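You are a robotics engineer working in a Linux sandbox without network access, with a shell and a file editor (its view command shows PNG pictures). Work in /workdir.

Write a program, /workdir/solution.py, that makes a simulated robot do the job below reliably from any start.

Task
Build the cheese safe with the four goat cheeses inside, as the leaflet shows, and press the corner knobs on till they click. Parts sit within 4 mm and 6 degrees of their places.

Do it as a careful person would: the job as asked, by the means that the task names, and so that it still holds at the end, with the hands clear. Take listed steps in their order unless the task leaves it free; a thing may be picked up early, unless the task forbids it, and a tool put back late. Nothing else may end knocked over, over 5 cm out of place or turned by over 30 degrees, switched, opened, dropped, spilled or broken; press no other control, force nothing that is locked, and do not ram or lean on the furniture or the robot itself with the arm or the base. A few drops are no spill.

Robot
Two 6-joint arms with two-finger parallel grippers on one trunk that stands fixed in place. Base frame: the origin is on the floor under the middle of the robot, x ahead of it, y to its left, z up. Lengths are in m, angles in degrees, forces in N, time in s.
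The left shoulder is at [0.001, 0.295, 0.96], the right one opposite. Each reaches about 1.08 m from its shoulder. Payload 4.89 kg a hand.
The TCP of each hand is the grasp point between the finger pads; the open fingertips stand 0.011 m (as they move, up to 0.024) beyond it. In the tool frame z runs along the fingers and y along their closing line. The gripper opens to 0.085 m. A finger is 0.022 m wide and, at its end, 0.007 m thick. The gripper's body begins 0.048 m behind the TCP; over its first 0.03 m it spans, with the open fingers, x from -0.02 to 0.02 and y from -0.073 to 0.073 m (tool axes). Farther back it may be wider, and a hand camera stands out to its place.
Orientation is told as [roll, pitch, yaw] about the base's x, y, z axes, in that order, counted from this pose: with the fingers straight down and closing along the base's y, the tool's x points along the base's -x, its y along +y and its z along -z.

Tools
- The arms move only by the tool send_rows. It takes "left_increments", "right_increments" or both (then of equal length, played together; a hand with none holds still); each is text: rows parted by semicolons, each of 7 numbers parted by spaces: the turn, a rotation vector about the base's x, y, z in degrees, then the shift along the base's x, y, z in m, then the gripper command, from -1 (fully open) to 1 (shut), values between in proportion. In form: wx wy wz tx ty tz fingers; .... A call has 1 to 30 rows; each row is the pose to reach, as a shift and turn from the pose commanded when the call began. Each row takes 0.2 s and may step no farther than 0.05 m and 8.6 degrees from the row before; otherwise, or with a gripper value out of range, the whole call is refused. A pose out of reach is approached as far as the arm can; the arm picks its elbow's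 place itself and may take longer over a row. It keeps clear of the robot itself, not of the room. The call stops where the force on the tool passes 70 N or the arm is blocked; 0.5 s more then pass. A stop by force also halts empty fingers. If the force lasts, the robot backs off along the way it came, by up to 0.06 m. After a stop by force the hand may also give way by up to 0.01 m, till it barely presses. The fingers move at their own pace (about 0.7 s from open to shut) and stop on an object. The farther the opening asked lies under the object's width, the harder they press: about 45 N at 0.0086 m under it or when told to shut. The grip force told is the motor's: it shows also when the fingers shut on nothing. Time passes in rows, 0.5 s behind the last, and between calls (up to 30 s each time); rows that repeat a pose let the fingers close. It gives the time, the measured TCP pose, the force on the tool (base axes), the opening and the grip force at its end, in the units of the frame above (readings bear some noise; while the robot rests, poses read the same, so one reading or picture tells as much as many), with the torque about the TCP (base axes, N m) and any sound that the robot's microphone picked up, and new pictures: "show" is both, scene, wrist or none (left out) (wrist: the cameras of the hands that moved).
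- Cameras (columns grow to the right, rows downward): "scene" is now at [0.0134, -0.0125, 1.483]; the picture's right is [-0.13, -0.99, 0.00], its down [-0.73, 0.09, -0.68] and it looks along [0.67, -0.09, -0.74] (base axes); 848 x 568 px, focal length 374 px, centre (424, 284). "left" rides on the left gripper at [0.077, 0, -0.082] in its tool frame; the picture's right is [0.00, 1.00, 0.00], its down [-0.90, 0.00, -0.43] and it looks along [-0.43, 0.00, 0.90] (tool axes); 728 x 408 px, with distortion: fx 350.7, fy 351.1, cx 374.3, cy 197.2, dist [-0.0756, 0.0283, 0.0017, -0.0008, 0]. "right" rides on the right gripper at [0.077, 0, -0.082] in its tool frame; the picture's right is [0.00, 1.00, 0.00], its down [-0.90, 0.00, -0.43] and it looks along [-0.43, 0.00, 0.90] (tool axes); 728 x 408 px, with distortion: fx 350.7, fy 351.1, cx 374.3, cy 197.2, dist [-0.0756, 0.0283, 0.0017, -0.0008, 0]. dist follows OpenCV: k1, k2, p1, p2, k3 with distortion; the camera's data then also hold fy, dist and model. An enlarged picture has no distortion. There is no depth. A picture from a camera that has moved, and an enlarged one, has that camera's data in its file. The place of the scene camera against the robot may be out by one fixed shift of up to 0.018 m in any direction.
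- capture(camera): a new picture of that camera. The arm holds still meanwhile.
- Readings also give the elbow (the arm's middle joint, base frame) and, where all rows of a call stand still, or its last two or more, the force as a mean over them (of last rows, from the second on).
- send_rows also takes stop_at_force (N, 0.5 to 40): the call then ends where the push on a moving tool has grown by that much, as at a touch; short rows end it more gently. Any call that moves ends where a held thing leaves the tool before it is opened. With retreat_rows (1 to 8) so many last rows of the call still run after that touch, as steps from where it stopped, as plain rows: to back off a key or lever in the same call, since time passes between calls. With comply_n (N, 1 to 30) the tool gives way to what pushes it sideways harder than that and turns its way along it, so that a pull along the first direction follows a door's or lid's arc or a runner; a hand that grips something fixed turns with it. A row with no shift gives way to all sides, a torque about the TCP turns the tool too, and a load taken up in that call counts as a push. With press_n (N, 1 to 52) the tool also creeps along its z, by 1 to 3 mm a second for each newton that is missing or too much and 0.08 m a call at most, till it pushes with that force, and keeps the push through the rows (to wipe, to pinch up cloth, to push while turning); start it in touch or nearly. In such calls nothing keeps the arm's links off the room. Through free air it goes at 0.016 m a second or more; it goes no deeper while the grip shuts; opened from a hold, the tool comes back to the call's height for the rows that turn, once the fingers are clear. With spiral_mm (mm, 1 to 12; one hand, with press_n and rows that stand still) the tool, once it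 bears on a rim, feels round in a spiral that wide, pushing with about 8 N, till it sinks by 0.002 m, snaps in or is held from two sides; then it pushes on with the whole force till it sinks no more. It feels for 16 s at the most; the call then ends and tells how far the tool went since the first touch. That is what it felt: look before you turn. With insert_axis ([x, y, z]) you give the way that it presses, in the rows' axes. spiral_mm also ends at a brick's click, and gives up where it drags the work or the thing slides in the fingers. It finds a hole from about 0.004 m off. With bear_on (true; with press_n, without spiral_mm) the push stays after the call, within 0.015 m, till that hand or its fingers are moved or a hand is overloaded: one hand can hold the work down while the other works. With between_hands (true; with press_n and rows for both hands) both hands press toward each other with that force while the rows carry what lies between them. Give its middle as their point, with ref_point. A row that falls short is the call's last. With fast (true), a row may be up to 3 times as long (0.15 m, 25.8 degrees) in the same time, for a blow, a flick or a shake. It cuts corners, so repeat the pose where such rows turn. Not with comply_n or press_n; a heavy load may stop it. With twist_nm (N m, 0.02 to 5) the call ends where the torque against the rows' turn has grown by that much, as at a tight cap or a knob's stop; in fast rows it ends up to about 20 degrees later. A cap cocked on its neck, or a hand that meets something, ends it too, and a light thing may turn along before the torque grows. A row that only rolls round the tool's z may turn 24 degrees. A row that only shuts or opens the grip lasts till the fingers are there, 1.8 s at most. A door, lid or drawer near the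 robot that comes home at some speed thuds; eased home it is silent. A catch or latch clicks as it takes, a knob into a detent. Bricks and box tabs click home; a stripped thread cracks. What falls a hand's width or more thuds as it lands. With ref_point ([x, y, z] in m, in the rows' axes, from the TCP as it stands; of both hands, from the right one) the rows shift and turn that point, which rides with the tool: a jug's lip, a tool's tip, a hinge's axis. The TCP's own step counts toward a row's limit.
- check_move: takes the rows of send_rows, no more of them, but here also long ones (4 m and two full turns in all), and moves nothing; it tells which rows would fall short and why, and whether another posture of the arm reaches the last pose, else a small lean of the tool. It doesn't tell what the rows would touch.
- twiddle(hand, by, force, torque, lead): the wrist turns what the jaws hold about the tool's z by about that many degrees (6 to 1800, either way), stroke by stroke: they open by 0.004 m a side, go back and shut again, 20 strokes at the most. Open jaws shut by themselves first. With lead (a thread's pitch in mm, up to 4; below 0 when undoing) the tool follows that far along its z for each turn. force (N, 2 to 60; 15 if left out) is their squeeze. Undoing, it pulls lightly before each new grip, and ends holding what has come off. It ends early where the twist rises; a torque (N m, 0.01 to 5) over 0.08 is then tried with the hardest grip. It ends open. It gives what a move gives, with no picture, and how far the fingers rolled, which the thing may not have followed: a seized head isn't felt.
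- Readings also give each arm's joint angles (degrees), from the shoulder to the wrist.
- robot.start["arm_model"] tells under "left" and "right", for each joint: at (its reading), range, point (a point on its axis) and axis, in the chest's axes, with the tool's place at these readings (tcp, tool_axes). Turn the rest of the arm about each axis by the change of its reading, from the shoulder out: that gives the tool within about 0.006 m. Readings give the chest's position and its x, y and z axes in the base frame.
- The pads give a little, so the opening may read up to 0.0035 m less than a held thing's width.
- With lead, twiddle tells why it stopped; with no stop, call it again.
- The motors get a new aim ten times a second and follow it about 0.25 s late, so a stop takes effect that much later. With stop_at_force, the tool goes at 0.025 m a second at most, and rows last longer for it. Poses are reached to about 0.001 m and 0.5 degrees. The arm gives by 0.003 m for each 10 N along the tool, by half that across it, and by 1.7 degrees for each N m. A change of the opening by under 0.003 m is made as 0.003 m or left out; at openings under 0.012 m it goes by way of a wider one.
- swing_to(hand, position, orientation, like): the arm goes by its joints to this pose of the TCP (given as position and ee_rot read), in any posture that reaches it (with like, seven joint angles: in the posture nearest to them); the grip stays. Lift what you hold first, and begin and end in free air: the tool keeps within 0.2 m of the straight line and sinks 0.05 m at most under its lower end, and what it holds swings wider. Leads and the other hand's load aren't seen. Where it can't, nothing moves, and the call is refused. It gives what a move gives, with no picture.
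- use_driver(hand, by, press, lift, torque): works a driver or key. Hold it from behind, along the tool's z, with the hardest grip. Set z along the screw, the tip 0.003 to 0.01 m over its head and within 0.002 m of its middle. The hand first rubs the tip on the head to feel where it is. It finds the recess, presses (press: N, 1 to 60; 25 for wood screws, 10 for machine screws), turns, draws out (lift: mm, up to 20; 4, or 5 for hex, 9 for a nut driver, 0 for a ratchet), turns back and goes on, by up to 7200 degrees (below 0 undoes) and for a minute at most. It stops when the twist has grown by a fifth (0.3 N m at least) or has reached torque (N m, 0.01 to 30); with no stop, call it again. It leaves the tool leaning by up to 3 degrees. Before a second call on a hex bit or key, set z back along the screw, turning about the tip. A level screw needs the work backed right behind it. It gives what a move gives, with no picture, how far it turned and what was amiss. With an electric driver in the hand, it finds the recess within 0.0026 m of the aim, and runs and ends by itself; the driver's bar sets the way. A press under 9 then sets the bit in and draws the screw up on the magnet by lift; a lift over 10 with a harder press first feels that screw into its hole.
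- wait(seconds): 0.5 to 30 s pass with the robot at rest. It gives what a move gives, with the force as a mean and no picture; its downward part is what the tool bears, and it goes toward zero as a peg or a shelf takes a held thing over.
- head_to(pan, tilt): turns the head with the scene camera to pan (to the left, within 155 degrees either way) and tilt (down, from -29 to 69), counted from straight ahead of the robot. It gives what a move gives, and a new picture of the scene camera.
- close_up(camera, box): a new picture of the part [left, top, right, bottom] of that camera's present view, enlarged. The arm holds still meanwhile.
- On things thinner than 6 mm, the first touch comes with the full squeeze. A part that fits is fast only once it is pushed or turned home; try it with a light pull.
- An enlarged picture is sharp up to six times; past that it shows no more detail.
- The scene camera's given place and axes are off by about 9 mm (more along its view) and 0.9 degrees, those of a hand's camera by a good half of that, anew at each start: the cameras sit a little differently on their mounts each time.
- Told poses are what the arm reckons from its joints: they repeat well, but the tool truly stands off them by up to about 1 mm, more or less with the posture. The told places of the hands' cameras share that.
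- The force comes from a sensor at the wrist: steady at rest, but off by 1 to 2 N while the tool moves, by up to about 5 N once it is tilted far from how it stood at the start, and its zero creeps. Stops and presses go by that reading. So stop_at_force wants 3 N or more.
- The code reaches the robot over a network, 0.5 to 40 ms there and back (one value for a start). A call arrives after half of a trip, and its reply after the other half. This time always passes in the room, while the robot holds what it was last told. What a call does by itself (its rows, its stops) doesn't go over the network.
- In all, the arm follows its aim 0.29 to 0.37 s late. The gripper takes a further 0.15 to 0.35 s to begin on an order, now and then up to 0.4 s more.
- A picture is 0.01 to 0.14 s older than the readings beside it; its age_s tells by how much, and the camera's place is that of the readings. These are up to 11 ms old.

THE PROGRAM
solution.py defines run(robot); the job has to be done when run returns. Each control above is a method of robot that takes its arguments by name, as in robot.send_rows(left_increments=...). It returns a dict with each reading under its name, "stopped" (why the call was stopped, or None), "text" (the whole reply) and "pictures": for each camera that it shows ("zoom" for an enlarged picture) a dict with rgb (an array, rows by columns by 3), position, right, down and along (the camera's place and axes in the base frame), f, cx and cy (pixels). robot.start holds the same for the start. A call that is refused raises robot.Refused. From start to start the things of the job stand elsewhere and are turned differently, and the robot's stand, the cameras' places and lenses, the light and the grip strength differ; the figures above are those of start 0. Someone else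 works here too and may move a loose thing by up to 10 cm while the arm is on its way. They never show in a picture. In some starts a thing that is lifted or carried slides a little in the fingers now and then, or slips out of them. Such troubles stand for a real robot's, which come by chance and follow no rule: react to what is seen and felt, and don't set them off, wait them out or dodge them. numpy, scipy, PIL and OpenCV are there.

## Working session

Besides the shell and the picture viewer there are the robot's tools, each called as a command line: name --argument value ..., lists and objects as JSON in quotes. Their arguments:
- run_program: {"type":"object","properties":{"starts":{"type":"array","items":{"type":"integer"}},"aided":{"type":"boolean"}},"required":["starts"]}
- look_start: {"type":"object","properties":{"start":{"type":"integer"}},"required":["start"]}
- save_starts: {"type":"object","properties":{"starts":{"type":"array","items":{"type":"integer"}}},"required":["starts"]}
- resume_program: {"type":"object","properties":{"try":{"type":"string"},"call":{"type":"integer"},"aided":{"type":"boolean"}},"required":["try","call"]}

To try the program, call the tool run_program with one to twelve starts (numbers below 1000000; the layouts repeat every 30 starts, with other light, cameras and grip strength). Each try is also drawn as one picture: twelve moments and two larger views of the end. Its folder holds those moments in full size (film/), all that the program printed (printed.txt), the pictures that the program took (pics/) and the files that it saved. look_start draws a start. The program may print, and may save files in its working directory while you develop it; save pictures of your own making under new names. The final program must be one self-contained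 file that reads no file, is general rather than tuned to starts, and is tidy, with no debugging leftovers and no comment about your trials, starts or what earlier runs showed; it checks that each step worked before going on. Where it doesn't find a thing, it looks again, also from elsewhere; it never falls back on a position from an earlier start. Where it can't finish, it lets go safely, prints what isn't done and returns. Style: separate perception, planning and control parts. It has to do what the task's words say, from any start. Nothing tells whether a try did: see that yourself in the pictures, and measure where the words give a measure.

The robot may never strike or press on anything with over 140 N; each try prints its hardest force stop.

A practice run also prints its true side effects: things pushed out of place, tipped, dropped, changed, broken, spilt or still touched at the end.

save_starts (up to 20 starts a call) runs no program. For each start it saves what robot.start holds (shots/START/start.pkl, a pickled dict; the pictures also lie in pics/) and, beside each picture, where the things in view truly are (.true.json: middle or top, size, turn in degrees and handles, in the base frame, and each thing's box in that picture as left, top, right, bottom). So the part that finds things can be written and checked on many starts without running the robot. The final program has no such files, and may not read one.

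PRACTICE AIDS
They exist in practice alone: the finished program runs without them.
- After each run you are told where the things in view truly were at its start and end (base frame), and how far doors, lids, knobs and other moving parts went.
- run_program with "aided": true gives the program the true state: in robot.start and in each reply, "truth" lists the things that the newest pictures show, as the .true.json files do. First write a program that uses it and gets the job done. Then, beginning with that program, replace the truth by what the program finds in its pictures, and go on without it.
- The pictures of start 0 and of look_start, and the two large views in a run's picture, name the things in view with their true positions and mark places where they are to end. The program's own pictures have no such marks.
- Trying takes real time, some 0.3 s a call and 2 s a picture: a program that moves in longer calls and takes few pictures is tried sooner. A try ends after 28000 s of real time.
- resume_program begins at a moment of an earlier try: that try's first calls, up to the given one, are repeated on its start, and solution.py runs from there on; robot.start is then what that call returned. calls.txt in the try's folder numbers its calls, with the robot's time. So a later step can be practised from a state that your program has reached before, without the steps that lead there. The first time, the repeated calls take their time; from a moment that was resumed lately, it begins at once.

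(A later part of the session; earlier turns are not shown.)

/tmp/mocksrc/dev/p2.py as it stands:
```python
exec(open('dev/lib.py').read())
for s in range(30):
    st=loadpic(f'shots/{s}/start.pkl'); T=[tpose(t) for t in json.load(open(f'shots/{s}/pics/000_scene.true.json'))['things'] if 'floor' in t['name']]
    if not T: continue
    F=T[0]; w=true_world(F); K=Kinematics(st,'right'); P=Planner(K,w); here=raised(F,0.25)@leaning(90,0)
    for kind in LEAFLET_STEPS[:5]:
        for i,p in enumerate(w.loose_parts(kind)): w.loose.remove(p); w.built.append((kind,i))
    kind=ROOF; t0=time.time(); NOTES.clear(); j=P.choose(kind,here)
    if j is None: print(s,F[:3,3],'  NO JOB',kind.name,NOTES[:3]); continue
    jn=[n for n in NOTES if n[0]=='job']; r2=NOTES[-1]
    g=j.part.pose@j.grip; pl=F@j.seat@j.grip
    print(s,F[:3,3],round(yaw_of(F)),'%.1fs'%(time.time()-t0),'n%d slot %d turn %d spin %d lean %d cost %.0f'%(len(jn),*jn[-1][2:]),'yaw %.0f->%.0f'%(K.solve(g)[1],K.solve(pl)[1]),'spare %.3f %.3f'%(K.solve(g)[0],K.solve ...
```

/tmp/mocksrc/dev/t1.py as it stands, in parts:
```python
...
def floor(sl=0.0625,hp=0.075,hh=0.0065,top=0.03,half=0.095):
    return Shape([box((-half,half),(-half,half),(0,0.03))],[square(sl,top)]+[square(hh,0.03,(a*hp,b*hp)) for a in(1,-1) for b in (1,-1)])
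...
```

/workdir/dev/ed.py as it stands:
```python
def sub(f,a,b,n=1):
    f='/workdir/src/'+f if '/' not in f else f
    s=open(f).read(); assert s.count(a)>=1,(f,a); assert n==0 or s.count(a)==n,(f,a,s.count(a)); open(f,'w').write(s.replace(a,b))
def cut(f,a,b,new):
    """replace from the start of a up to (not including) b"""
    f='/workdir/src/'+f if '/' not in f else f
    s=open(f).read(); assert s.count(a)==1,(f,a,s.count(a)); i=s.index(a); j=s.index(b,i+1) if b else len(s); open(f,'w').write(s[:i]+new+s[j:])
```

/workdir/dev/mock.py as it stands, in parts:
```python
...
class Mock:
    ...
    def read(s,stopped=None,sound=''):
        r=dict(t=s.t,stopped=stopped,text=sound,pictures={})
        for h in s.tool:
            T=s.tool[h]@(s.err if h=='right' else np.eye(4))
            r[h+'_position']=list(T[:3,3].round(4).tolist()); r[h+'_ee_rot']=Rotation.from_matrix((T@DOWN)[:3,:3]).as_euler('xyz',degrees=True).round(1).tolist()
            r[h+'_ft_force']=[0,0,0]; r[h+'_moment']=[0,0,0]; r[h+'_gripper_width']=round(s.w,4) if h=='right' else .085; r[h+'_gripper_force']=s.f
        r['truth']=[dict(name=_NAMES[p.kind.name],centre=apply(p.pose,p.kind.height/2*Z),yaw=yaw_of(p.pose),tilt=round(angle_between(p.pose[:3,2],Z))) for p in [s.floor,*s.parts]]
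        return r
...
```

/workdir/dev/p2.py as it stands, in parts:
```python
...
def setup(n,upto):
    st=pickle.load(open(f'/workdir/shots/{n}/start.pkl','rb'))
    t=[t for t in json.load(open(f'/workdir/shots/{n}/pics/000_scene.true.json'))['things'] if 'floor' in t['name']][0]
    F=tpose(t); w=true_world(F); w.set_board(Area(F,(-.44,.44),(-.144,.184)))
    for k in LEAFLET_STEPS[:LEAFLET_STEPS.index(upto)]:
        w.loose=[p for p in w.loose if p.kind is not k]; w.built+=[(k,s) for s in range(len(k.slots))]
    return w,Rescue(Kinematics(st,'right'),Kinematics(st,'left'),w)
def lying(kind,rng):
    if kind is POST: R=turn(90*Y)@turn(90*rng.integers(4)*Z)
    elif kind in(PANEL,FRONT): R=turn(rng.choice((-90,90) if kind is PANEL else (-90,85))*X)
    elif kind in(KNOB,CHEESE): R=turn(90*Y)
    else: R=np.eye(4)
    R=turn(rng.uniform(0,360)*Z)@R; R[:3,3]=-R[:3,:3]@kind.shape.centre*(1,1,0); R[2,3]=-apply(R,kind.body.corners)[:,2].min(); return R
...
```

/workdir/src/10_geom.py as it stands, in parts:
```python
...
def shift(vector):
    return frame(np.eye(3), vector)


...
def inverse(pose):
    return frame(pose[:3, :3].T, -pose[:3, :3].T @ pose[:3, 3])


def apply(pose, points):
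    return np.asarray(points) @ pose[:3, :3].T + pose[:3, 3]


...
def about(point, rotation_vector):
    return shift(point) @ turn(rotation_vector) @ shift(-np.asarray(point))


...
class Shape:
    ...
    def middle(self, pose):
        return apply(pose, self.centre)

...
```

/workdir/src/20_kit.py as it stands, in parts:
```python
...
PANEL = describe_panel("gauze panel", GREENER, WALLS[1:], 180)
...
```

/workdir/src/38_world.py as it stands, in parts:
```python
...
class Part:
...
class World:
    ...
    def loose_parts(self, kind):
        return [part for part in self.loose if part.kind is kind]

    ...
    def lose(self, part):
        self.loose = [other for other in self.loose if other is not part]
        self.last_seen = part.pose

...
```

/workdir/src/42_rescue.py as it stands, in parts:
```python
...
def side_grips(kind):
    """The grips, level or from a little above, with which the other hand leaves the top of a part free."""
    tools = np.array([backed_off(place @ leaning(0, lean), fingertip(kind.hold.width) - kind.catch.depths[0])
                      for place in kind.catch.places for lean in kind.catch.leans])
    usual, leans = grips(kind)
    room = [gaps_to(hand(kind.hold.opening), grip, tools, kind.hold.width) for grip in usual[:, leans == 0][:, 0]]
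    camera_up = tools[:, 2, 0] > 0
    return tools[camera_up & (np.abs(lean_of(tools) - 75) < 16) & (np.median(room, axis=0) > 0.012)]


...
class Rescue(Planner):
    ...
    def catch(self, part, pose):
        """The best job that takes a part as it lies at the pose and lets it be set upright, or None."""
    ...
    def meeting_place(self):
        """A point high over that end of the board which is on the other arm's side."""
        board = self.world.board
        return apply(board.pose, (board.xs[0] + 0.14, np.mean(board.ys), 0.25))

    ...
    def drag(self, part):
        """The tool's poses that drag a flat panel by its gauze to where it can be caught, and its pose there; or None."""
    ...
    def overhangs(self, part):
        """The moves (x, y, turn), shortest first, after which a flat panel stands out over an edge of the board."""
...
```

```bash
cd /workdir; cat > /tmp/e5.py <<'EOF'
exec(open('/workdir/dev/ed.py').read())
R='42_rescue.py'
sub(R,'''    camera_up = tools[:, 2, 0] > 0
    return tools[camera_up & (''','''    camera_below = tools[:, 2, 0] < 0
    return tools[camera_below & (''')
sub(R,'np.mean(board.ys), 0.25)','np.mean(board.ys), 0.29)')
EOF
python /tmp/e5.py; export OMP_NUM_THREADS=1 OPENBLAS_NUM_THREADS=1; python dev/p2.py post 0 14; cat > /tmp/t2.py <<'EOF'
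__name__='x'; exec(open('/workdir/dev/p2.py').read())
rng=np.random.default_rng(0)
for n in (5,4,17):
    w,pl=setup(n,PANEL); p=w.loose_parts(PANEL)[2]; w.lose(p)
    pose=w.floor@shift((-.21,.08,0))@lying(PANEL,rng); part=Part(PANEL,pose,(1,)); w.loose.append(part); NOTES.clear()
    print(pl.drag(part) is not None,NOTES)
    for m in pl.overhangs(part)[::9]:
        g=shift(m*(X+Y))@about(part.middle,m[2]*Z)@pose; NOTES.clear(); j=pl.catch(part,g); print(apply(inverse(w.floor),PANEL.shape.middle(g)),round(m[2]),NOTES[0],j is not None)
EOF
python /tmp/t2.py
```

```text
25 [0.077 0.13 ] catch lean 15 skew 0 grip tilt 75 lift 0.012 route 16 meet [19.608  0.02  40.    65.596] left 14 show 12 6 retake True view [True, True] t 2.6
9 [0.089 0.129] catch lean 15 skew 0 grip tilt 75 lift 0.012 route 16 meet [18.151  0.02  20.    71.253] left 13 show 9 8 retake True view [True, True] t 1.5
17 [ 0.171 -0.047] catch lean 0 skew 0 grip tilt 90 lift 0.148 route 15 meet [26.382  0.02  20.    76.005] left 22 show 18 10 retake True view [True, True] t 1.4
25 [ 0.149 -0.109] catch lean 0 skew 0 grip tilt 90 lift 0.012 route 15 meet [60.575  0.01  80.    71.801] left 14 show 36 4 retake True view [True, True] t 1.3
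1 [0.155 0.135] catch lean 15 skew -15 grip tilt 90 lift 0.114 route 15 meet [22.348  0.02  40.    65.596] left 13 show 12 7 retake True view [True, True] t 1.1
15 [0.112 0.146] catch lean 15 skew 0 grip tilt 105 lift 0.012 route 12 meet [53.86   0.011 20.    70.317] left 16 show 12 15 retake True view [True, True] t 1.2
7 [ 0.135 -0.1  ] catch lean 15 skew 0 grip tilt 75 lift 0.012 route 16 meet [45.881  0.014 40.    95.397] left 15 show 36 5 retake True view [True, True] t 1.4
8 [0.151 0.102] catch lean 15 skew -15 grip tilt 90 lift 0.014 route 14 meet [27.214  0.02   0.    90.   ] left 19 show 9 15 retake True view [True, True] t 1.1
23 [ 0.218 -0.1  ] catch lean 0 skew 0 grip tilt 90 lift 0.024 route 23 meet [60.663  0.01  80.    71.801] left 14 show 36 4 retake True view [True, True] t 1.7
14 [0.053 0.147] catch lean 15 skew 0 grip tilt 75 lift 0.052 route 18 meet [19.546  0.02  40.    65.596] left 14 show 12 6 retake True view [True, True] t 1.1
6 [ 0.161 -0.089] catch lean 0 skew 0 grip tilt 90 lift 0.036 route 14 meet [60.557  0.01  80.    71.801] left 14 show 39 4 retake True view [True, True] t 1.5
13 [-0.05 -0.13] catch lean 0 skew 0 grip tilt 90 lift 0.042 route 9 meet [27.105  0.02   0.    90.   ] left 19 show 12 14 retake True view [True, True] t 1.1
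19 [0.12  0.137] catch lean 15 skew -15 grip tilt 90 lift 0.040 route 12 meet [54.926  0.012 80.    71.801] left 14 show 36 4 retake True view [True, True] t 0.9
5 [ 0.252 -0.105] catch lean 0 skew 0 grip tilt 90 lift 0.022 route 21 meet [67.651  0.01  80.    76.89 ] left 14 show 36 5 retake True view [True, True] t 1.7
True [('catches', 'gauze panel', 49, np.float64(82.70388435297201)), ('meeting', np.float64(30.684290004795567), np.float64(0.02), np.float64(20.00000000000001), np.float64(72.77060343704109), array([ 0.0758, -0.    ,  0.0585])), ('catch', Job(part=Part(kind=Kind(name='gauze panel', shape=<x.Shape object at 0x7f6c13d29250>, body=<x.Shape object at 0x7f6c1477b6b0>, contrasts=((<x.Solid object at 0x7f6c139809d0>, 0.007, (0, 0, 0.15)), (<x.Solid object at 0x7f6c139809d0>, 0.112, (0, 0, 0.15)), (<x.Solid object at 0x7f6c13980450>, 0.06, (0, 0, 0.15)), (<x.Solid object at 0x7f6c139805d0>, 0.06, (0, 0, 0.15))), symmetry=180, slots=(array([[ 0.   , -1.   ,  0.   ,  0.075],
       [ 1.   ,  0.   ,  0.   , -0.   ],
       [ 0.   ,  0.   ,  1.   ,  0.03 ],
       [ 0.   ,  0.   ,  0.   ,  1.   ]]), array([[-1.   , -0.   ,  0.   ,  0.   ],
       [ 0.   , -1.   ,  0.   ,  0.075],
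       [ 0.   ,  0.   ,  1.   ,  0.03 ],
       [ 0.   ,  0.   ,  0.   ,  1.   ]]), array([[-0.   ,  1.   ,  0.   , -0.075],
       [-1.   , -0.   ,  0.   ,  0.   ],
       [ 0.   ,  0.   ,  1.   ,  0.03 ],
       [ 0.   ,  0.   ,  0.   ,  1.   ]])), hold=Hold(height=0.111, depth=0.012, lowest=0.03, width=0.007, opening=0.026, step=180, leans=(-25, 25), squeeze=None), catch=Catch(opening=0.022, places=(array([[ 1.   ,  0.   ,  0.   , -0.04 ],
       [ 0.   ,  1.   ,  0.   ,  0.   ],
       [ 0.   ,  0.   ,  1.   ,  0.111],
       [ 0.   ,  0.   ,  0.   ,  1.   ]]), array([[-1.   , -0.   ,  0.   , -0.04 ],
       [ 0.   , -1.   ,  0.   ,  0.   ],
       [ 0.   ,  0.   ,  1.   ,  0.111],
       [ 0.   ,  0.   ,  0.   ,  1.   ]]), array([[ 1.   ,  0.   ,  0.   , -0.02 ],
       [ 0.   ,  1.   ,  0.   ,  0.   ],
       [ 0.   ,  0.   ,  1.   ,  0.111],
       [ 0.   ,  0.   ,  0.   ,  1.   ]]), array([[-1.   , -0.   ,  0.   , -0.02 ],
       [ 0.   , -1.   ,  0.   ,  0.   ],
       [ 0.   ,  0.   ,  1.   ,  0.111],
       [ 0.   ,  0.   ,  0.   ,  1.   ]]), array([[1.   , 0.   , 0.   , 0.   ],
       [0.   , 1.   , 0.   , 0.   ],
       [0.   , 0.   , 1.   , 0.111],
       [0.   , 0.   , 0.   , 1.   ]]), array([[-1.   , -0.   ,  0.   ,  0.   ],
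       [ 0.   , -1.   ,  0.   ,  0.   ],
       [ 0.   ,  0.   ,  1.   ,  0.111],
       [ 0.   ,  0.   ,  0.   ,  1.   ]]), array([[1.   , 0.   , 0.   , 0.02 ],
       [0.   , 1.   , 0.   , 0.   ],
       [0.   , 0.   , 1.   , 0.111],
       [0.   , 0.   , 0.   , 1.   ]]), array([[-1.   , -0.   ,  0.   ,  0.02 ],
       [ 0.   , -1.   ,  0.   ,  0.   ],
       [ 0.   ,  0.   ,  1.   ,  0.111],
       [ 0.   ,  0.   ,  0.   ,  1.   ]]), array([[1.   , 0.   , 0.   , 0.04 ],
       [0.   , 1.   , 0.   , 0.   ],
       [0.   , 0.   , 1.   , 0.111],
       [0.   , 0.   , 0.   , 1.   ]]), array([[-1.   , -0.   ,  0.   ,  0.04 ],
       [ 0.   , -1.   ,  0.   ,  0.   ],
       [ 0.   ,  0.   ,  1.   ,  0.111],
       [ 0.   ,  0.   ,  0.   ,  1.   ]]), array([[ 0.    ,  0.    ,  1.    ,  0.0633],
       [ 0.    ,  1.    ,  0.    ,  0.    ],
       [-1.    ,  0.    ,  0.    ,  0.0985],
       [ 0.    ,  0.    ,  0.    ,  1.    ]]), array([[-0.    , -0.    ,  1.    ,  0.0633],
       [ 0.    , -1.    ,  0.    ,  0.    ],
       [ 1.    ,  0.    ,  0.    ,  0.0985],
       [ 0.    ,  0.    ,  0.    ,  1.    ]]), array([[ 0.    ,  0.    ,  1.    ,  0.0633],
       [ 0.    ,  1.    ,  0.    ,  0.    ],
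       [-1.    ,  0.    ,  0.    ,  0.0785],
       [ 0.    ,  0.    ,  0.    ,  1.    ]]), array([[-0.    , -0.    ,  1.    ,  0.0633],
       [ 0.    , -1.    ,  0.    ,  0.    ],
       [ 1.    ,  0.    ,  0.    ,  0.0785],
       [ 0.    ,  0.    ,  0.    ,  1.    ]]), array([[ 0.    ,  0.    ,  1.    ,  0.0633],
       [ 0.    ,  1.    ,  0.    ,  0.    ],
       [-1.    ,  0.    ,  0.    ,  0.0585],
       [ 0.    ,  0.    ,  0.    ,  1.    ]]), array([[-0.    , -0.    ,  1.    ,  0.0633],
       [ 0.    , -1.    ,  0.    ,  0.    ],
       [ 1.    ,  0.    ,  0.    ,  0.0585],
       [ 0.    ,  0.    ,  0.    ,  1.    ]]), array([[ 0.    ,  0.    ,  1.    ,  0.0633],
       [ 0.    ,  1.    ,  0.    ,  0.    ],
       [-1.    ,  0.    ,  0.    ,  0.0385],
       [ 0.    ,  0.    ,  0.    ,  1.    ]]), array([[-0.    , -0.    ,  1.    ,  0.0633],
       [ 0.    , -1.    ,  0.    ,  0.    ],
       [ 1.    ,  0.    ,  0.    ,  0.0385],
       [ 0.    ,  0.    ,  0.    ,  1.    ]]), array([[ 0.    ,  0.    ,  1.    ,  0.0633],
       [ 0.    ,  1.    ,  0.    ,  0.    ],
       [-1.    ,  0.    ,  0.    ,  0.0185],
       [ 0.    ,  0.    ,  0.    ,  1.    ]]), array([[-0.    , -0.    ,  1.    ,  0.0633],
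       [ 0.    , -1.    ,  0.    ,  0.    ],
       [ 1.    ,  0.    ,  0.    ,  0.0185],
       [ 0.    ,  0.    ,  0.    ,  1.    ]]), array([[-1.   ,  0.   ,  0.   ,  0.04 ],
       [ 0.   ,  1.   ,  0.   ,  0.   ],
       [-0.   ,  0.   , -1.   ,  0.006],
       [ 0.   ,  0.   ,  0.   ,  1.   ]]), array([[ 1.   ,  0.   ,  0.   ,  0.04 ],
       [ 0.   , -1.   ,  0.   ,  0.   ],
       [ 0.   ,  0.   , -1.   ,  0.006],
       [ 0.   ,  0.   ,  0.   ,  1.   ]]), array([[-1.   ,  0.   ,  0.   ,  0.02 ],
       [ 0.   ,  1.   ,  0.   ,  0.   ],
       [-0.   ,  0.   , -1.   ,  0.006],
       [ 0.   ,  0.   ,  0.   ,  1.   ]]), array([[ 1.   ,  0.   ,  0.   ,  0.02 ],
       [ 0.   , -1.   ,  0.   ,  0.   ],
       [ 0.   ,  0.   , -1.   ,  0.006],
       [ 0.   ,  0.   ,  0.   ,  1.   ]]), array([[-1.   ,  0.   ,  0.   ,  0.   ],
       [ 0.   ,  1.   ,  0.   ,  0.   ],
       [-0.   ,  0.   , -1.   ,  0.006],
       [ 0.   ,  0.   ,  0.   ,  1.   ]]), array([[ 1.   ,  0.   ,  0.   ,  0.   ],
       [ 0.   , -1.   ,  0.   ,  0.   ],
       [ 0.   ,  0.   , -1.   ,  0.006],
       [ 0.   ,  0.   ,  0.   ,  1.   ]]), array([[-1.   ,  0.   ,  0.   , -0.02 ],
       [ 0.   ,  1.   ,  0.   ,  0.   ],
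       [-0.   ,  0.   , -1.   ,  0.006],
       [ 0.   ,  0.   ,  0.   ,  1.   ]]), array([[ 1.   ,  0.   ,  0.   , -0.02 ],
       [ 0.   , -1.   ,  0.   ,  0.   ],
       [ 0.   ,  0.   , -1.   ,  0.006],
       [ 0.   ,  0.   ,  0.   ,  1.   ]]), array([[-1.   ,  0.   ,  0.   , -0.04 ],
       [ 0.   ,  1.   ,  0.   ,  0.   ],
       [-0.   ,  0.   , -1.   ,  0.006],
       [ 0.   ,  0.   ,  0.   ,  1.   ]]), array([[ 1.   ,  0.   ,  0.   , -0.04 ],
       [ 0.   , -1.   ,  0.   ,  0.   ],
       [ 0.   ,  0.   , -1.   ,  0.006],
       [ 0.   ,  0.   ,  0.   ,  1.   ]]), array([[-0.    ,  0.    , -1.    , -0.0633],
       [ 0.    ,  1.    ,  0.    ,  0.    ],
       [ 1.    ,  0.    , -0.    ,  0.0185],
       [ 0.    ,  0.    ,  0.    ,  1.    ]]), array([[ 0.    ,  0.    , -1.    , -0.0633],
       [ 0.    , -1.    ,  0.    ,  0.    ],
       [-1.    , -0.    , -0.    ,  0.0185],
       [ 0.    ,  0.    ,  0.    ,  1.    ]]), array([[-0.    ,  0.    , -1.    , -0.0633],
       [ 0.    ,  1.    ,  0.    ,  0.    ],
       [ 1.    ,  0.    , -0.    ,  0.0385],
       [ 0.    ,  0.    ,  0.    ,  1.    ]]), array([[ 0.    ,  0.    , -1.    , -0.0633],
       [ 0.    , -1.    ,  0.    ,  0.    ],
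       [-1.    , -0.    , -0.    ,  0.0385],
       [ 0.    ,  0.    ,  0.    ,  1.    ]]), array([[-0.    ,  0.    , -1.    , -0.0633],
       [ 0.    ,  1.    ,  0.    ,  0.    ],
       [ 1.    ,  0.    , -0.    ,  0.0585],
       [ 0.    ,  0.    ,  0.    ,  1.    ]]), array([[ 0.    ,  0.    , -1.    , -0.0633],
       [ 0.    , -1.    ,  0.    ,  0.    ],
       [-1.    , -0.    , -0.    ,  0.0585],
       [ 0.    ,  0.    ,  0.    ,  1.    ]]), array([[-0.    ,  0.    , -1.    , -0.0633],
       [ 0.    ,  1.    ,  0.    ,  0.    ],
       [ 1.    ,  0.    , -0.    ,  0.0785],
       [ 0.    ,  0.    ,  0.    ,  1.    ]]), array([[ 0.    ,  0.    , -1.    , -0.0633],
       [ 0.    , -1.    ,  0.    ,  0.    ],
       [-1.    , -0.    , -0.    ,  0.0785],
       [ 0.    ,  0.    ,  0.    ,  1.    ]]), array([[-0.    ,  0.    , -1.    , -0.0633],
       [ 0.    ,  1.    ,  0.    ,  0.    ],
       [ 1.    ,  0.    , -0.    ,  0.0985],
       [ 0.    ,  0.    ,  0.    ,  1.    ]]), array([[ 0.    ,  0.    , -1.    , -0.0633],
       [ 0.    , -1.    ,  0.    ,  0.    ],
       [-1.    , -0.    , -0.    ,  0.0985],
       [ 0.    ,  0.    ,  0.    ,  1.    ]])), leans=(-45, -30, -15, 0, 15, 30, 45), depths=(0.012, 0.007, 0.003), skews=(0, 18, -18, 35, -35)), lookalike=180, echoes=(array([-0.0135, -0.    , -0.    ]), array([-0.009, -0.   , -0.   ]), array([-0.0045, -0.    , -0.    ]), array([0.0045, 0.    , 0.    ]), array([0.009, 0.   , 0.   ]), array([0.0135, 0.    , 0.    ])), flips=(array([180.,   0.,   0.]), array([  0., 180.,   0.]), array([  0.,   0., 180.]), array([ 0., 90.,  0.])), clear=0.65, gauze=<x.Shape object at 0x7f6c1477b890>, stand=<x.Shape object at 0x7f6c13d1d9b0>, travel=0.11699999999999999, force=8, press=18, aside=0), pose=array([[ 0.6001, -0.    ,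  0.7999,  0.6697],
       [ 0.7999,  0.    , -0.6001, -0.0265],
       [ 0.    ,  1.    ,  0.    ,  0.7455],
       [ 0.    ,  0.    ,  0.    ,  1.    ]]), views=(1,)), grip=array([[-1.    ,  0.    ,  0.    ,  0.    ],
       [-0.    , -1.    ,  0.    , -0.    ],
       [ 0.    ,  0.    ,  1.    , -0.0065],
       [ 0.    ,  0.    ,  0.    ,  1.    ]]), slot=None, seat=None, skew=np.int64(-35)), np.float64(82.70388435297201), array([[-0.6947, -0.4126,  0.5892,  0.5393],
       [-0.7193,  0.3984, -0.569 ,  0.1249],
       [-0.    , -0.8192, -0.5736,  0.7595],
       [ 0.    ,  0.    ,  0.    ,  1.    ]]))]
[-0.2092 -0.0997  0.0035] -7 ('catches', 'gauze panel', 83, np.float64(85.94388435297202)) True
[-0.4065  0.1147  0.0035] -7 ('catches', 'gauze panel', 38, np.float64(82.70388435297201)) True
[-0.3569 -0.0997  0.0035] -7 ('catches', 'gauze panel', 89, np.float64(85.94388435297202)) True
[-0.1977 -0.1105  0.0035] 83 ('catches', 'gauze panel', 83, np.float64(82.70388435297201)) True
[-0.1483 -0.1105  0.0035] 83 ('catches', 'gauze panel', 84, np.float64(82.70388435297201)) True
[-0.2471 -0.1105  0.0035] -97 ('catches', 'gauze panel', 80, np.float64(82.70388435297201)) True
[-0.0989 -0.1105  0.0035] 83 ('catches', 'gauze panel', 84, np.float64(82.70388435297201)) True
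[-0.3957 -0.0386  0.0035] -97 ('catches', 'gauze panel', 82, np.float64(85.94388435297199)) True
[ 0.0615 -0.0997  0.0035] -7 ('catches', 'gauze panel', 84, np.float64(85.94388435297202)) True
[ 0.     -0.1105  0.0035] -97 ('catches', 'gauze panel', 84, np.float64(82.70388435297201)) True
[ 0.1846 -0.0997  0.0035] -7 ('catches', 'gauze panel', 84, np.float64(85.94388435297202)) True
[ 0.2584 -0.0997  0.0035] -7 ('catches', 'gauze panel', 83, np.float64(85.94388435297202)) True
[ 0.2471 -0.1105  0.0035] 83 ('catches', 'gauze panel', 82, np.float64(82.70388435297201)) True
[0.4065 0.1147 0.0035] -7 ('catches', 'gauze panel', 0, np.float64(10060.75)) False
[ 0.3213 -0.1105  0.0035] 83 ('catches', 'gauze panel', 79, np.float64(82.70388435297201)) True
[0.3957 0.0083 0.0035] 83 ('catches', 'gauze panel', 0, np.float64(10060.75)) False
[ 0.3957 -0.0621  0.0035] 83 ('catches', 'gauze panel', 0, np.float64(10060.75)) False
True [('catches', 'gauze panel', 49, np.float64(85.94388435297199)), ('meeting', np.float64(30.013623679651136), np.float64(0.02), np.float64(79.99999999999999), np.float64(70.00000000000003), array([0.0741, 0.    , 0.1047])), ('catch', Job(part=Part(kind=Kind(name='gauze panel', shape=<x.Shape object at 0x7f6c13d29250>, body=<x.Shape object at 0x7f6c1477b6b0>, contrasts=((<x.Solid object at 0x7f6c139809d0>, 0.007, (0, 0, 0.15)), (<x.Solid object at 0x7f6c139809d0>, 0.112, (0, 0, 0.15)), (<x.Solid object at 0x7f6c13980450>, 0.06, (0, 0, 0.15)), (<x.Solid object at 0x7f6c139805d0>, 0.06, (0, 0, 0.15))), symmetry=180, slots=(array([[ 0.   , -1.   ,  0.   ,  0.075],
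       [ 1.   ,  0.   ,  0.   , -0.   ],
       [ 0.   ,  0.   ,  1.   ,  0.03 ],
       [ 0.   ,  0.   ,  0.   ,  1.   ]]), array([[-1.   , -0.   ,  0.   ,  0.   ],
       [ 0.   , -1.   ,  0.   ,  0.075],
       [ 0.   ,  0.   ,  1.   ,  0.03 ],
       [ 0.   ,  0.   ,  0.   ,  1.   ]]), array([[-0.   ,  1.   ,  0.   , -0.075],
       [-1.   , -0.   ,  0.   ,  0.   ],
       [ 0.   ,  0.   ,  1.   ,  0.03 ],
       [ 0.   ,  0.   ,  0.   ,  1.   ]])), hold=Hold(height=0.111, depth=0.012, lowest=0.03, width=0.007, opening=0.026, step=180, leans=(-25, 25), squeeze=None), catch=Catch(opening=0.022, places=(array([[ 1.   ,  0.   ,  0.   , -0.04 ],
       [ 0.   ,  1.   ,  0.   ,  0.   ],
       [ 0.   ,  0.   ,  1.   ,  0.111],
       [ 0.   ,  0.   ,  0.   ,  1.   ]]), array([[-1.   , -0.   ,  0.   , -0.04 ],
       [ 0.   , -1.   ,  0.   ,  0.   ],
       [ 0.   ,  0.   ,  1.   ,  0.111],
       [ 0.   ,  0.   ,  0.   ,  1.   ]]), array([[ 1.   ,  0.   ,  0.   , -0.02 ],
       [ 0.   ,  1.   ,  0.   ,  0.   ],
       [ 0.   ,  0.   ,  1.   ,  0.111],
       [ 0.   ,  0.   ,  0.   ,  1.   ]]), array([[-1.   , -0.   ,  0.   , -0.02 ],
       [ 0.   , -1.   ,  0.   ,  0.   ],
       [ 0.   ,  0.   ,  1.   ,  0.111],
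       [ 0.   ,  0.   ,  0.   ,  1.   ]]), array([[1.   , 0.   , 0.   , 0.   ],
       [0.   , 1.   , 0.   , 0.   ],
       [0.   , 0.   , 1.   , 0.111],
       [0.   , 0.   , 0.   , 1.   ]]), array([[-1.   , -0.   ,  0.   ,  0.   ],
       [ 0.   , -1.   ,  0.   ,  0.   ],
       [ 0.   ,  0.   ,  1.   ,  0.111],
       [ 0.   ,  0.   ,  0.   ,  1.   ]]), array([[1.   , 0.   , 0.   , 0.02 ],
       [0.   , 1.   , 0.   , 0.   ],
       [0.   , 0.   , 1.   , 0.111],
       [0.   , 0.   , 0.   , 1.   ]]), array([[-1.   , -0.   ,  0.   ,  0.02 ],
       [ 0.   , -1.   ,  0.   ,  0.   ],
       [ 0.   ,  0.   ,  1.   ,  0.111],
       [ 0.   ,  0.   ,  0.   ,  1.   ]]), array([[1.   , 0.   , 0.   , 0.04 ],
       [0.   , 1.   , 0.   , 0.   ],
       [0.   , 0.   , 1.   , 0.111],
       [0.   , 0.   , 0.   , 1.   ]]), array([[-1.   , -0.   ,  0.   ,  0.04 ],
       [ 0.   , -1.   ,  0.   ,  0.   ],
       [ 0.   ,  0.   ,  1.   ,  0.111],
       [ 0.   ,  0.   ,  0.   ,  1.   ]]), array([[ 0.    ,  0.    ,  1.    ,  0.0633],
       [ 0.    ,  1.    ,  0.    ,  0.    ],
       [-1.    ,  0.    ,  0.    ,  0.0985],
       [ 0.    ,  0.    ,  0.    ,  1.    ]]), array([[-0.    , -0.    ,  1.    ,  0.0633],
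       [ 0.    , -1.    ,  0.    ,  0.    ],
       [ 1.    ,  0.    ,  0.    ,  0.0985],
       [ 0.    ,  0.    ,  0.    ,  1.    ]]), array([[ 0.    ,  0.    ,  1.    ,  0.0633],
       [ 0.    ,  1.    ,  0.    ,  0.    ],
       [-1.    ,  0.    ,  0.    ,  0.0785],
       [ 0.    ,  0.    ,  0.    ,  1.    ]]), array([[-0.    , -0.    ,  1.    ,  0.0633],
       [ 0.    , -1.    ,  0.    ,  0.    ],
       [ 1.    ,  0.    ,  0.    ,  0.0785],
       [ 0.    ,  0.    ,  0.    ,  1.    ]]), array([[ 0.    ,  0.    ,  1.    ,  0.0633],
       [ 0.    ,  1.    ,  0.    ,  0.    ],
       [-1.    ,  0.    ,  0.    ,  0.0585],
       [ 0.    ,  0.    ,  0.    ,  1.    ]]), array([[-0.    , -0.    ,  1.    ,  0.0633],
       [ 0.    , -1.    ,  0.    ,  0.    ],
       [ 1.    ,  0.    ,  0.    ,  0.0585],
       [ 0.    ,  0.    ,  0.    ,  1.    ]]), array([[ 0.    ,  0.    ,  1.    ,  0.0633],
       [ 0.    ,  1.    ,  0.    ,  0.    ],
       [-1.    ,  0.    ,  0.    ,  0.0385],
       [ 0.    ,  0.    ,  0.    ,  1.    ]]), array([[-0.    , -0.    ,  1.    ,  0.0633],
       [ 0.    , -1.    ,  0.    ,  0.    ],
       [ 1.    ,  0.    ,  0.    ,  0.0385],
       [ 0.    ,  0.    ,  0.    ,  1.    ]]), array([[ 0.    ,  0.    ,  1.    ,  0.0633],
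       [ 0.    ,  1.    ,  0.    ,  0.    ],
       [-1.    ,  0.    ,  0.    ,  0.0185],
       [ 0.    ,  0.    ,  0.    ,  1.    ]]), array([[-0.    , -0.    ,  1.    ,  0.0633],
       [ 0.    , -1.    ,  0.    ,  0.    ],
       [ 1.    ,  0.    ,  0.    ,  0.0185],
       [ 0.    ,  0.    ,  0.    ,  1.    ]]), array([[-1.   ,  0.   ,  0.   ,  0.04 ],
       [ 0.   ,  1.   ,  0.   ,  0.   ],
       [-0.   ,  0.   , -1.   ,  0.006],
       [ 0.   ,  0.   ,  0.   ,  1.   ]]), array([[ 1.   ,  0.   ,  0.   ,  0.04 ],
       [ 0.   , -1.   ,  0.   ,  0.   ],
       [ 0.   ,  0.   , -1.   ,  0.006],
       [ 0.   ,  0.   ,  0.   ,  1.   ]]), array([[-1.   ,  0.   ,  0.   ,  0.02 ],
       [ 0.   ,  1.   ,  0.   ,  0.   ],
       [-0.   ,  0.   , -1.   ,  0.006],
       [ 0.   ,  0.   ,  0.   ,  1.   ]]), array([[ 1.   ,  0.   ,  0.   ,  0.02 ],
       [ 0.   , -1.   ,  0.   ,  0.   ],
       [ 0.   ,  0.   , -1.   ,  0.006],
       [ 0.   ,  0.   ,  0.   ,  1.   ]]), array([[-1.   ,  0.   ,  0.   ,  0.   ],
       [ 0.   ,  1.   ,  0.   ,  0.   ],
       [-0.   ,  0.   , -1.   ,  0.006],
       [ 0.   ,  0.   ,  0.   ,  1.   ]]), array([[ 1.   ,  0.   ,  0.   ,  0.   ],
       [ 0.   , -1.   ,  0.   ,  0.   ],
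       [ 0.   ,  0.   , -1.   ,  0.006],
       [ 0.   ,  0.   ,  0.   ,  1.   ]]), array([[-1.   ,  0.   ,  0.   , -0.02 ],
       [ 0.   ,  1.   ,  0.   ,  0.   ],
       [-0.   ,  0.   , -1.   ,  0.006],
       [ 0.   ,  0.   ,  0.   ,  1.   ]]), array([[ 1.   ,  0.   ,  0.   , -0.02 ],
       [ 0.   , -1.   ,  0.   ,  0.   ],
       [ 0.   ,  0.   , -1.   ,  0.006],
       [ 0.   ,  0.   ,  0.   ,  1.   ]]), array([[-1.   ,  0.   ,  0.   , -0.04 ],
       [ 0.   ,  1.   ,  0.   ,  0.   ],
       [-0.   ,  0.   , -1.   ,  0.006],
       [ 0.   ,  0.   ,  0.   ,  1.   ]]), array([[ 1.   ,  0.   ,  0.   , -0.04 ],
       [ 0.   , -1.   ,  0.   ,  0.   ],
       [ 0.   ,  0.   , -1.   ,  0.006],
       [ 0.   ,  0.   ,  0.   ,  1.   ]]), array([[-0.    ,  0.    , -1.    , -0.0633],
       [ 0.    ,  1.    ,  0.    ,  0.    ],
       [ 1.    ,  0.    , -0.    ,  0.0185],
       [ 0.    ,  0.    ,  0.    ,  1.    ]]), array([[ 0.    ,  0.    , -1.    , -0.0633],
       [ 0.    , -1.    ,  0.    ,  0.    ],
       [-1.    , -0.    , -0.    ,  0.0185],
       [ 0.    ,  0.    ,  0.    ,  1.    ]]), array([[-0.    ,  0.    , -1.    , -0.0633],
       [ 0.    ,  1.    ,  0.    ,  0.    ],
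       [ 1.    ,  0.    , -0.    ,  0.0385],
       [ 0.    ,  0.    ,  0.    ,  1.    ]]), array([[ 0.    ,  0.    , -1.    , -0.0633],
       [ 0.    , -1.    ,  0.    ,  0.    ],
       [-1.    , -0.    , -0.    ,  0.0385],
       [ 0.    ,  0.    ,  0.    ,  1.    ]]), array([[-0.    ,  0.    , -1.    , -0.0633],
       [ 0.    ,  1.    ,  0.    ,  0.    ],
       [ 1.    ,  0.    , -0.    ,  0.0585],
       [ 0.    ,  0.    ,  0.    ,  1.    ]]), array([[ 0.    ,  0.    , -1.    , -0.0633],
       [ 0.    , -1.    ,  0.    ,  0.    ],
       [-1.    , -0.    , -0.    ,  0.0585],
       [ 0.    ,  0.    ,  0.    ,  1.    ]]), array([[-0.    ,  0.    , -1.    , -0.0633],
       [ 0.    ,  1.    ,  0.    ,  0.    ],
       [ 1.    ,  0.    , -0.    ,  0.0785],
       [ 0.    ,  0.    ,  0.    ,  1.    ]]), array([[ 0.    ,  0.    , -1.    , -0.0633],
       [ 0.    , -1.    ,  0.    ,  0.    ],
       [-1.    , -0.    , -0.    ,  0.0785],
       [ 0.    ,  0.    ,  0.    ,  1.    ]]), array([[-0.    ,  0.    , -1.    , -0.0633],
       [ 0.    ,  1.    ,  0.    ,  0.    ],
       [ 1.    ,  0.    , -0.    ,  0.0985],
       [ 0.    ,  0.    ,  0.    ,  1.    ]]), array([[ 0.    ,  0.    , -1.    , -0.0633],
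       [ 0.    , -1.    ,  0.    ,  0.    ],
       [-1.    , -0.    , -0.    ,  0.0985],
       [ 0.    ,  0.    ,  0.    ,  1.    ]])), leans=(-45, -30, -15, 0, 15, 30, 45), depths=(0.012, 0.007, 0.003), skews=(0, 18, -18, 35, -35)), lookalike=180, echoes=(array([-0.0135, -0.    , -0.    ]), array([-0.009, -0.   , -0.   ]), array([-0.0045, -0.    , -0.    ]), array([0.0045, 0.    , 0.    ]), array([0.009, 0.   , 0.   ]), array([0.0135, 0.    , 0.    ])), flips=(array([180.,   0.,   0.]), array([  0., 180.,   0.]), array([  0.,   0., 180.]), array([ 0., 90.,  0.])), clear=0.65, gauze=<x.Shape object at 0x7f6c1477b890>, stand=<x.Shape object at 0x7f6c13d1d9b0>, travel=0.11699999999999999, force=8, press=18, aside=0), pose=array([[ 0.8638,  0.    , -0.5038,  0.7685],
       [-0.5038,  0.    , -0.8638, -0.0254],
       [ 0.    ,  1.    ,  0.    ,  0.7455],
       [ 0.    ,  0.    ,  0.    ,  1.    ]]), views=(1,)), grip=array([[-0.    ,  0.    ,  1.    , -0.0758],
       [-0.    , -1.    ,  0.    , -0.    ],
       [ 1.    , -0.    ,  0.    ,  0.0585],
       [ 0.    ,  0.    ,  0.    ,  1.    ]]), slot=None, seat=None, skew=np.int64(-35)), np.float64(85.94388435297199), array([[-0.7071, -0.4056,  0.5792,  0.5729],
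       [-0.7071,  0.4056, -0.5792,  0.1214],
       [ 0.    , -0.8192, -0.5736,  0.7595],
       [ 0.    ,  0.    ,  0.    ,  1.    ]]))]
[-0.3957  0.0786  0.0035] -15 ('catches', 'gauze panel', 57, np.float64(85.94388435297199)) True
[-0.3957  0.0083  0.0035] -15 ('catches', 'gauze panel', 79, np.float64(85.94388435297199)) True
[-0.3957 -0.0621  0.0035] -15 ('catches', 'gauze panel', 84, np.float64(85.94388435297199)) True
[-0.0494 -0.1105  0.0035] -15 ('catches', 'gauze panel', 84, np.float64(82.70388435297201)) True
[-0.0247 -0.1105  0.0035] -15 ('catches', 'gauze panel', 84, np.float64(82.70388435297201)) True
[-0.3323 -0.0997  0.0035] 75 ('catches', 'gauze panel', 88, np.float64(85.94388435297199)) True
[-0.4065  0.0437  0.0035] -105 ('catches', 'gauze panel', 68, np.float64(82.70388435297201)) True
[-0.3323 -0.0997  0.0035] -105 ('catches', 'gauze panel', 88, np.float64(85.94388435297199)) True
[-0.4065 -0.051   0.0035] -105 ('catches', 'gauze panel', 82, np.float64(82.70388435297201)) True
[ 0.0369 -0.0997  0.0035] 75 ('catches', 'gauze panel', 84, np.float64(85.94388435297199)) True
[ 0.1108 -0.0997  0.0035] 75 ('catches', 'gauze panel', 84, np.float64(85.94388435297199)) True
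[ 0.2471 -0.1105  0.0035] -15 ('catches', 'gauze panel', 82, np.float64(82.70388435297201)) True
[ 0.3213 -0.1105  0.0035] -15 ('catches', 'gauze panel', 76, np.float64(82.70388435297201)) True
[0.3957 0.0317 0.0035] -15 ('catches', 'gauze panel', 0, np.float64(10060.75)) False
[ 0.3323 -0.0997  0.0035] 75 ('catches', 'gauze panel', 77, np.float64(85.94388435297199)) True
[0.4065 0.02   0.0035] 75 ('catches', 'gauze panel', 0, np.float64(10060.75)) False
[0.4065 0.0437 0.0035] -105 ('catches', 'gauze panel', 0, np.float64(10060.75)) False
False []
[-0.2092 -0.0997  0.0035] -23 ('catches', 'gauze panel', 84, np.float64(85.94388435297202)) True
[-0.4065  0.1147  0.0035] -23 ('catches', 'gauze panel', 38, np.float64(82.70388435297201)) True
[-0.3957  0.0786  0.0035] 67 ('catches', 'gauze panel', 57, np.float64(85.94388435297202)) True
[-0.3957  0.0317  0.0035] 67 ('catches', 'gauze panel', 73, np.float64(85.94388435297202)) True
[-0.3957 -0.0152  0.0035] 67 ('catches', 'gauze panel', 81, np.float64(85.94388435297202)) True
[-0.3957  0.0552  0.0035] -113 ('catches', 'gauze panel', 66, np.float64(85.94388435297202)) True
[-0.2471 -0.1105  0.0035] -113 ('catches', 'gauze panel', 81, np.float64(82.70388435297201)) True
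[-0.1236 -0.1105  0.0035] -113 ('catches', 'gauze panel', 84, np.float64(82.70388435297201)) True
[-0.346  -0.1105  0.0035] -113 ('catches', 'gauze panel', 87, np.float64(82.70388435297201)) True
[ 0.0494 -0.1105  0.0035] 67 ('catches', 'gauze panel', 84, np.float64(82.70388435297201)) True
[ 0.1236 -0.1105  0.0035] 67 ('catches', 'gauze panel', 84, np.float64(82.70388435297201)) True
[ 0.1977 -0.1105  0.0035] 67 ('catches', 'gauze panel', 82, np.float64(82.70388435297201)) True
[ 0.2224 -0.1105  0.0035] -113 ('catches', 'gauze panel', 82, np.float64(82.70388435297201)) True
[0.4065 0.0673 0.0035] -23 ('catches', 'gauze panel', 0, np.float64(10060.75)) False
[ 0.346  -0.1105  0.0035] 67 ('catches', 'gauze panel', 65, np.float64(82.70388435297201)) True
[ 0.3707 -0.1105  0.0035] 67 ('catches', 'gauze panel', 60, np.float64(82.70388435297201)) True
[0.3957 0.1255 0.0035] -113 ('catches', 'gauze panel', 0, np.float64(10060.75)) False
```

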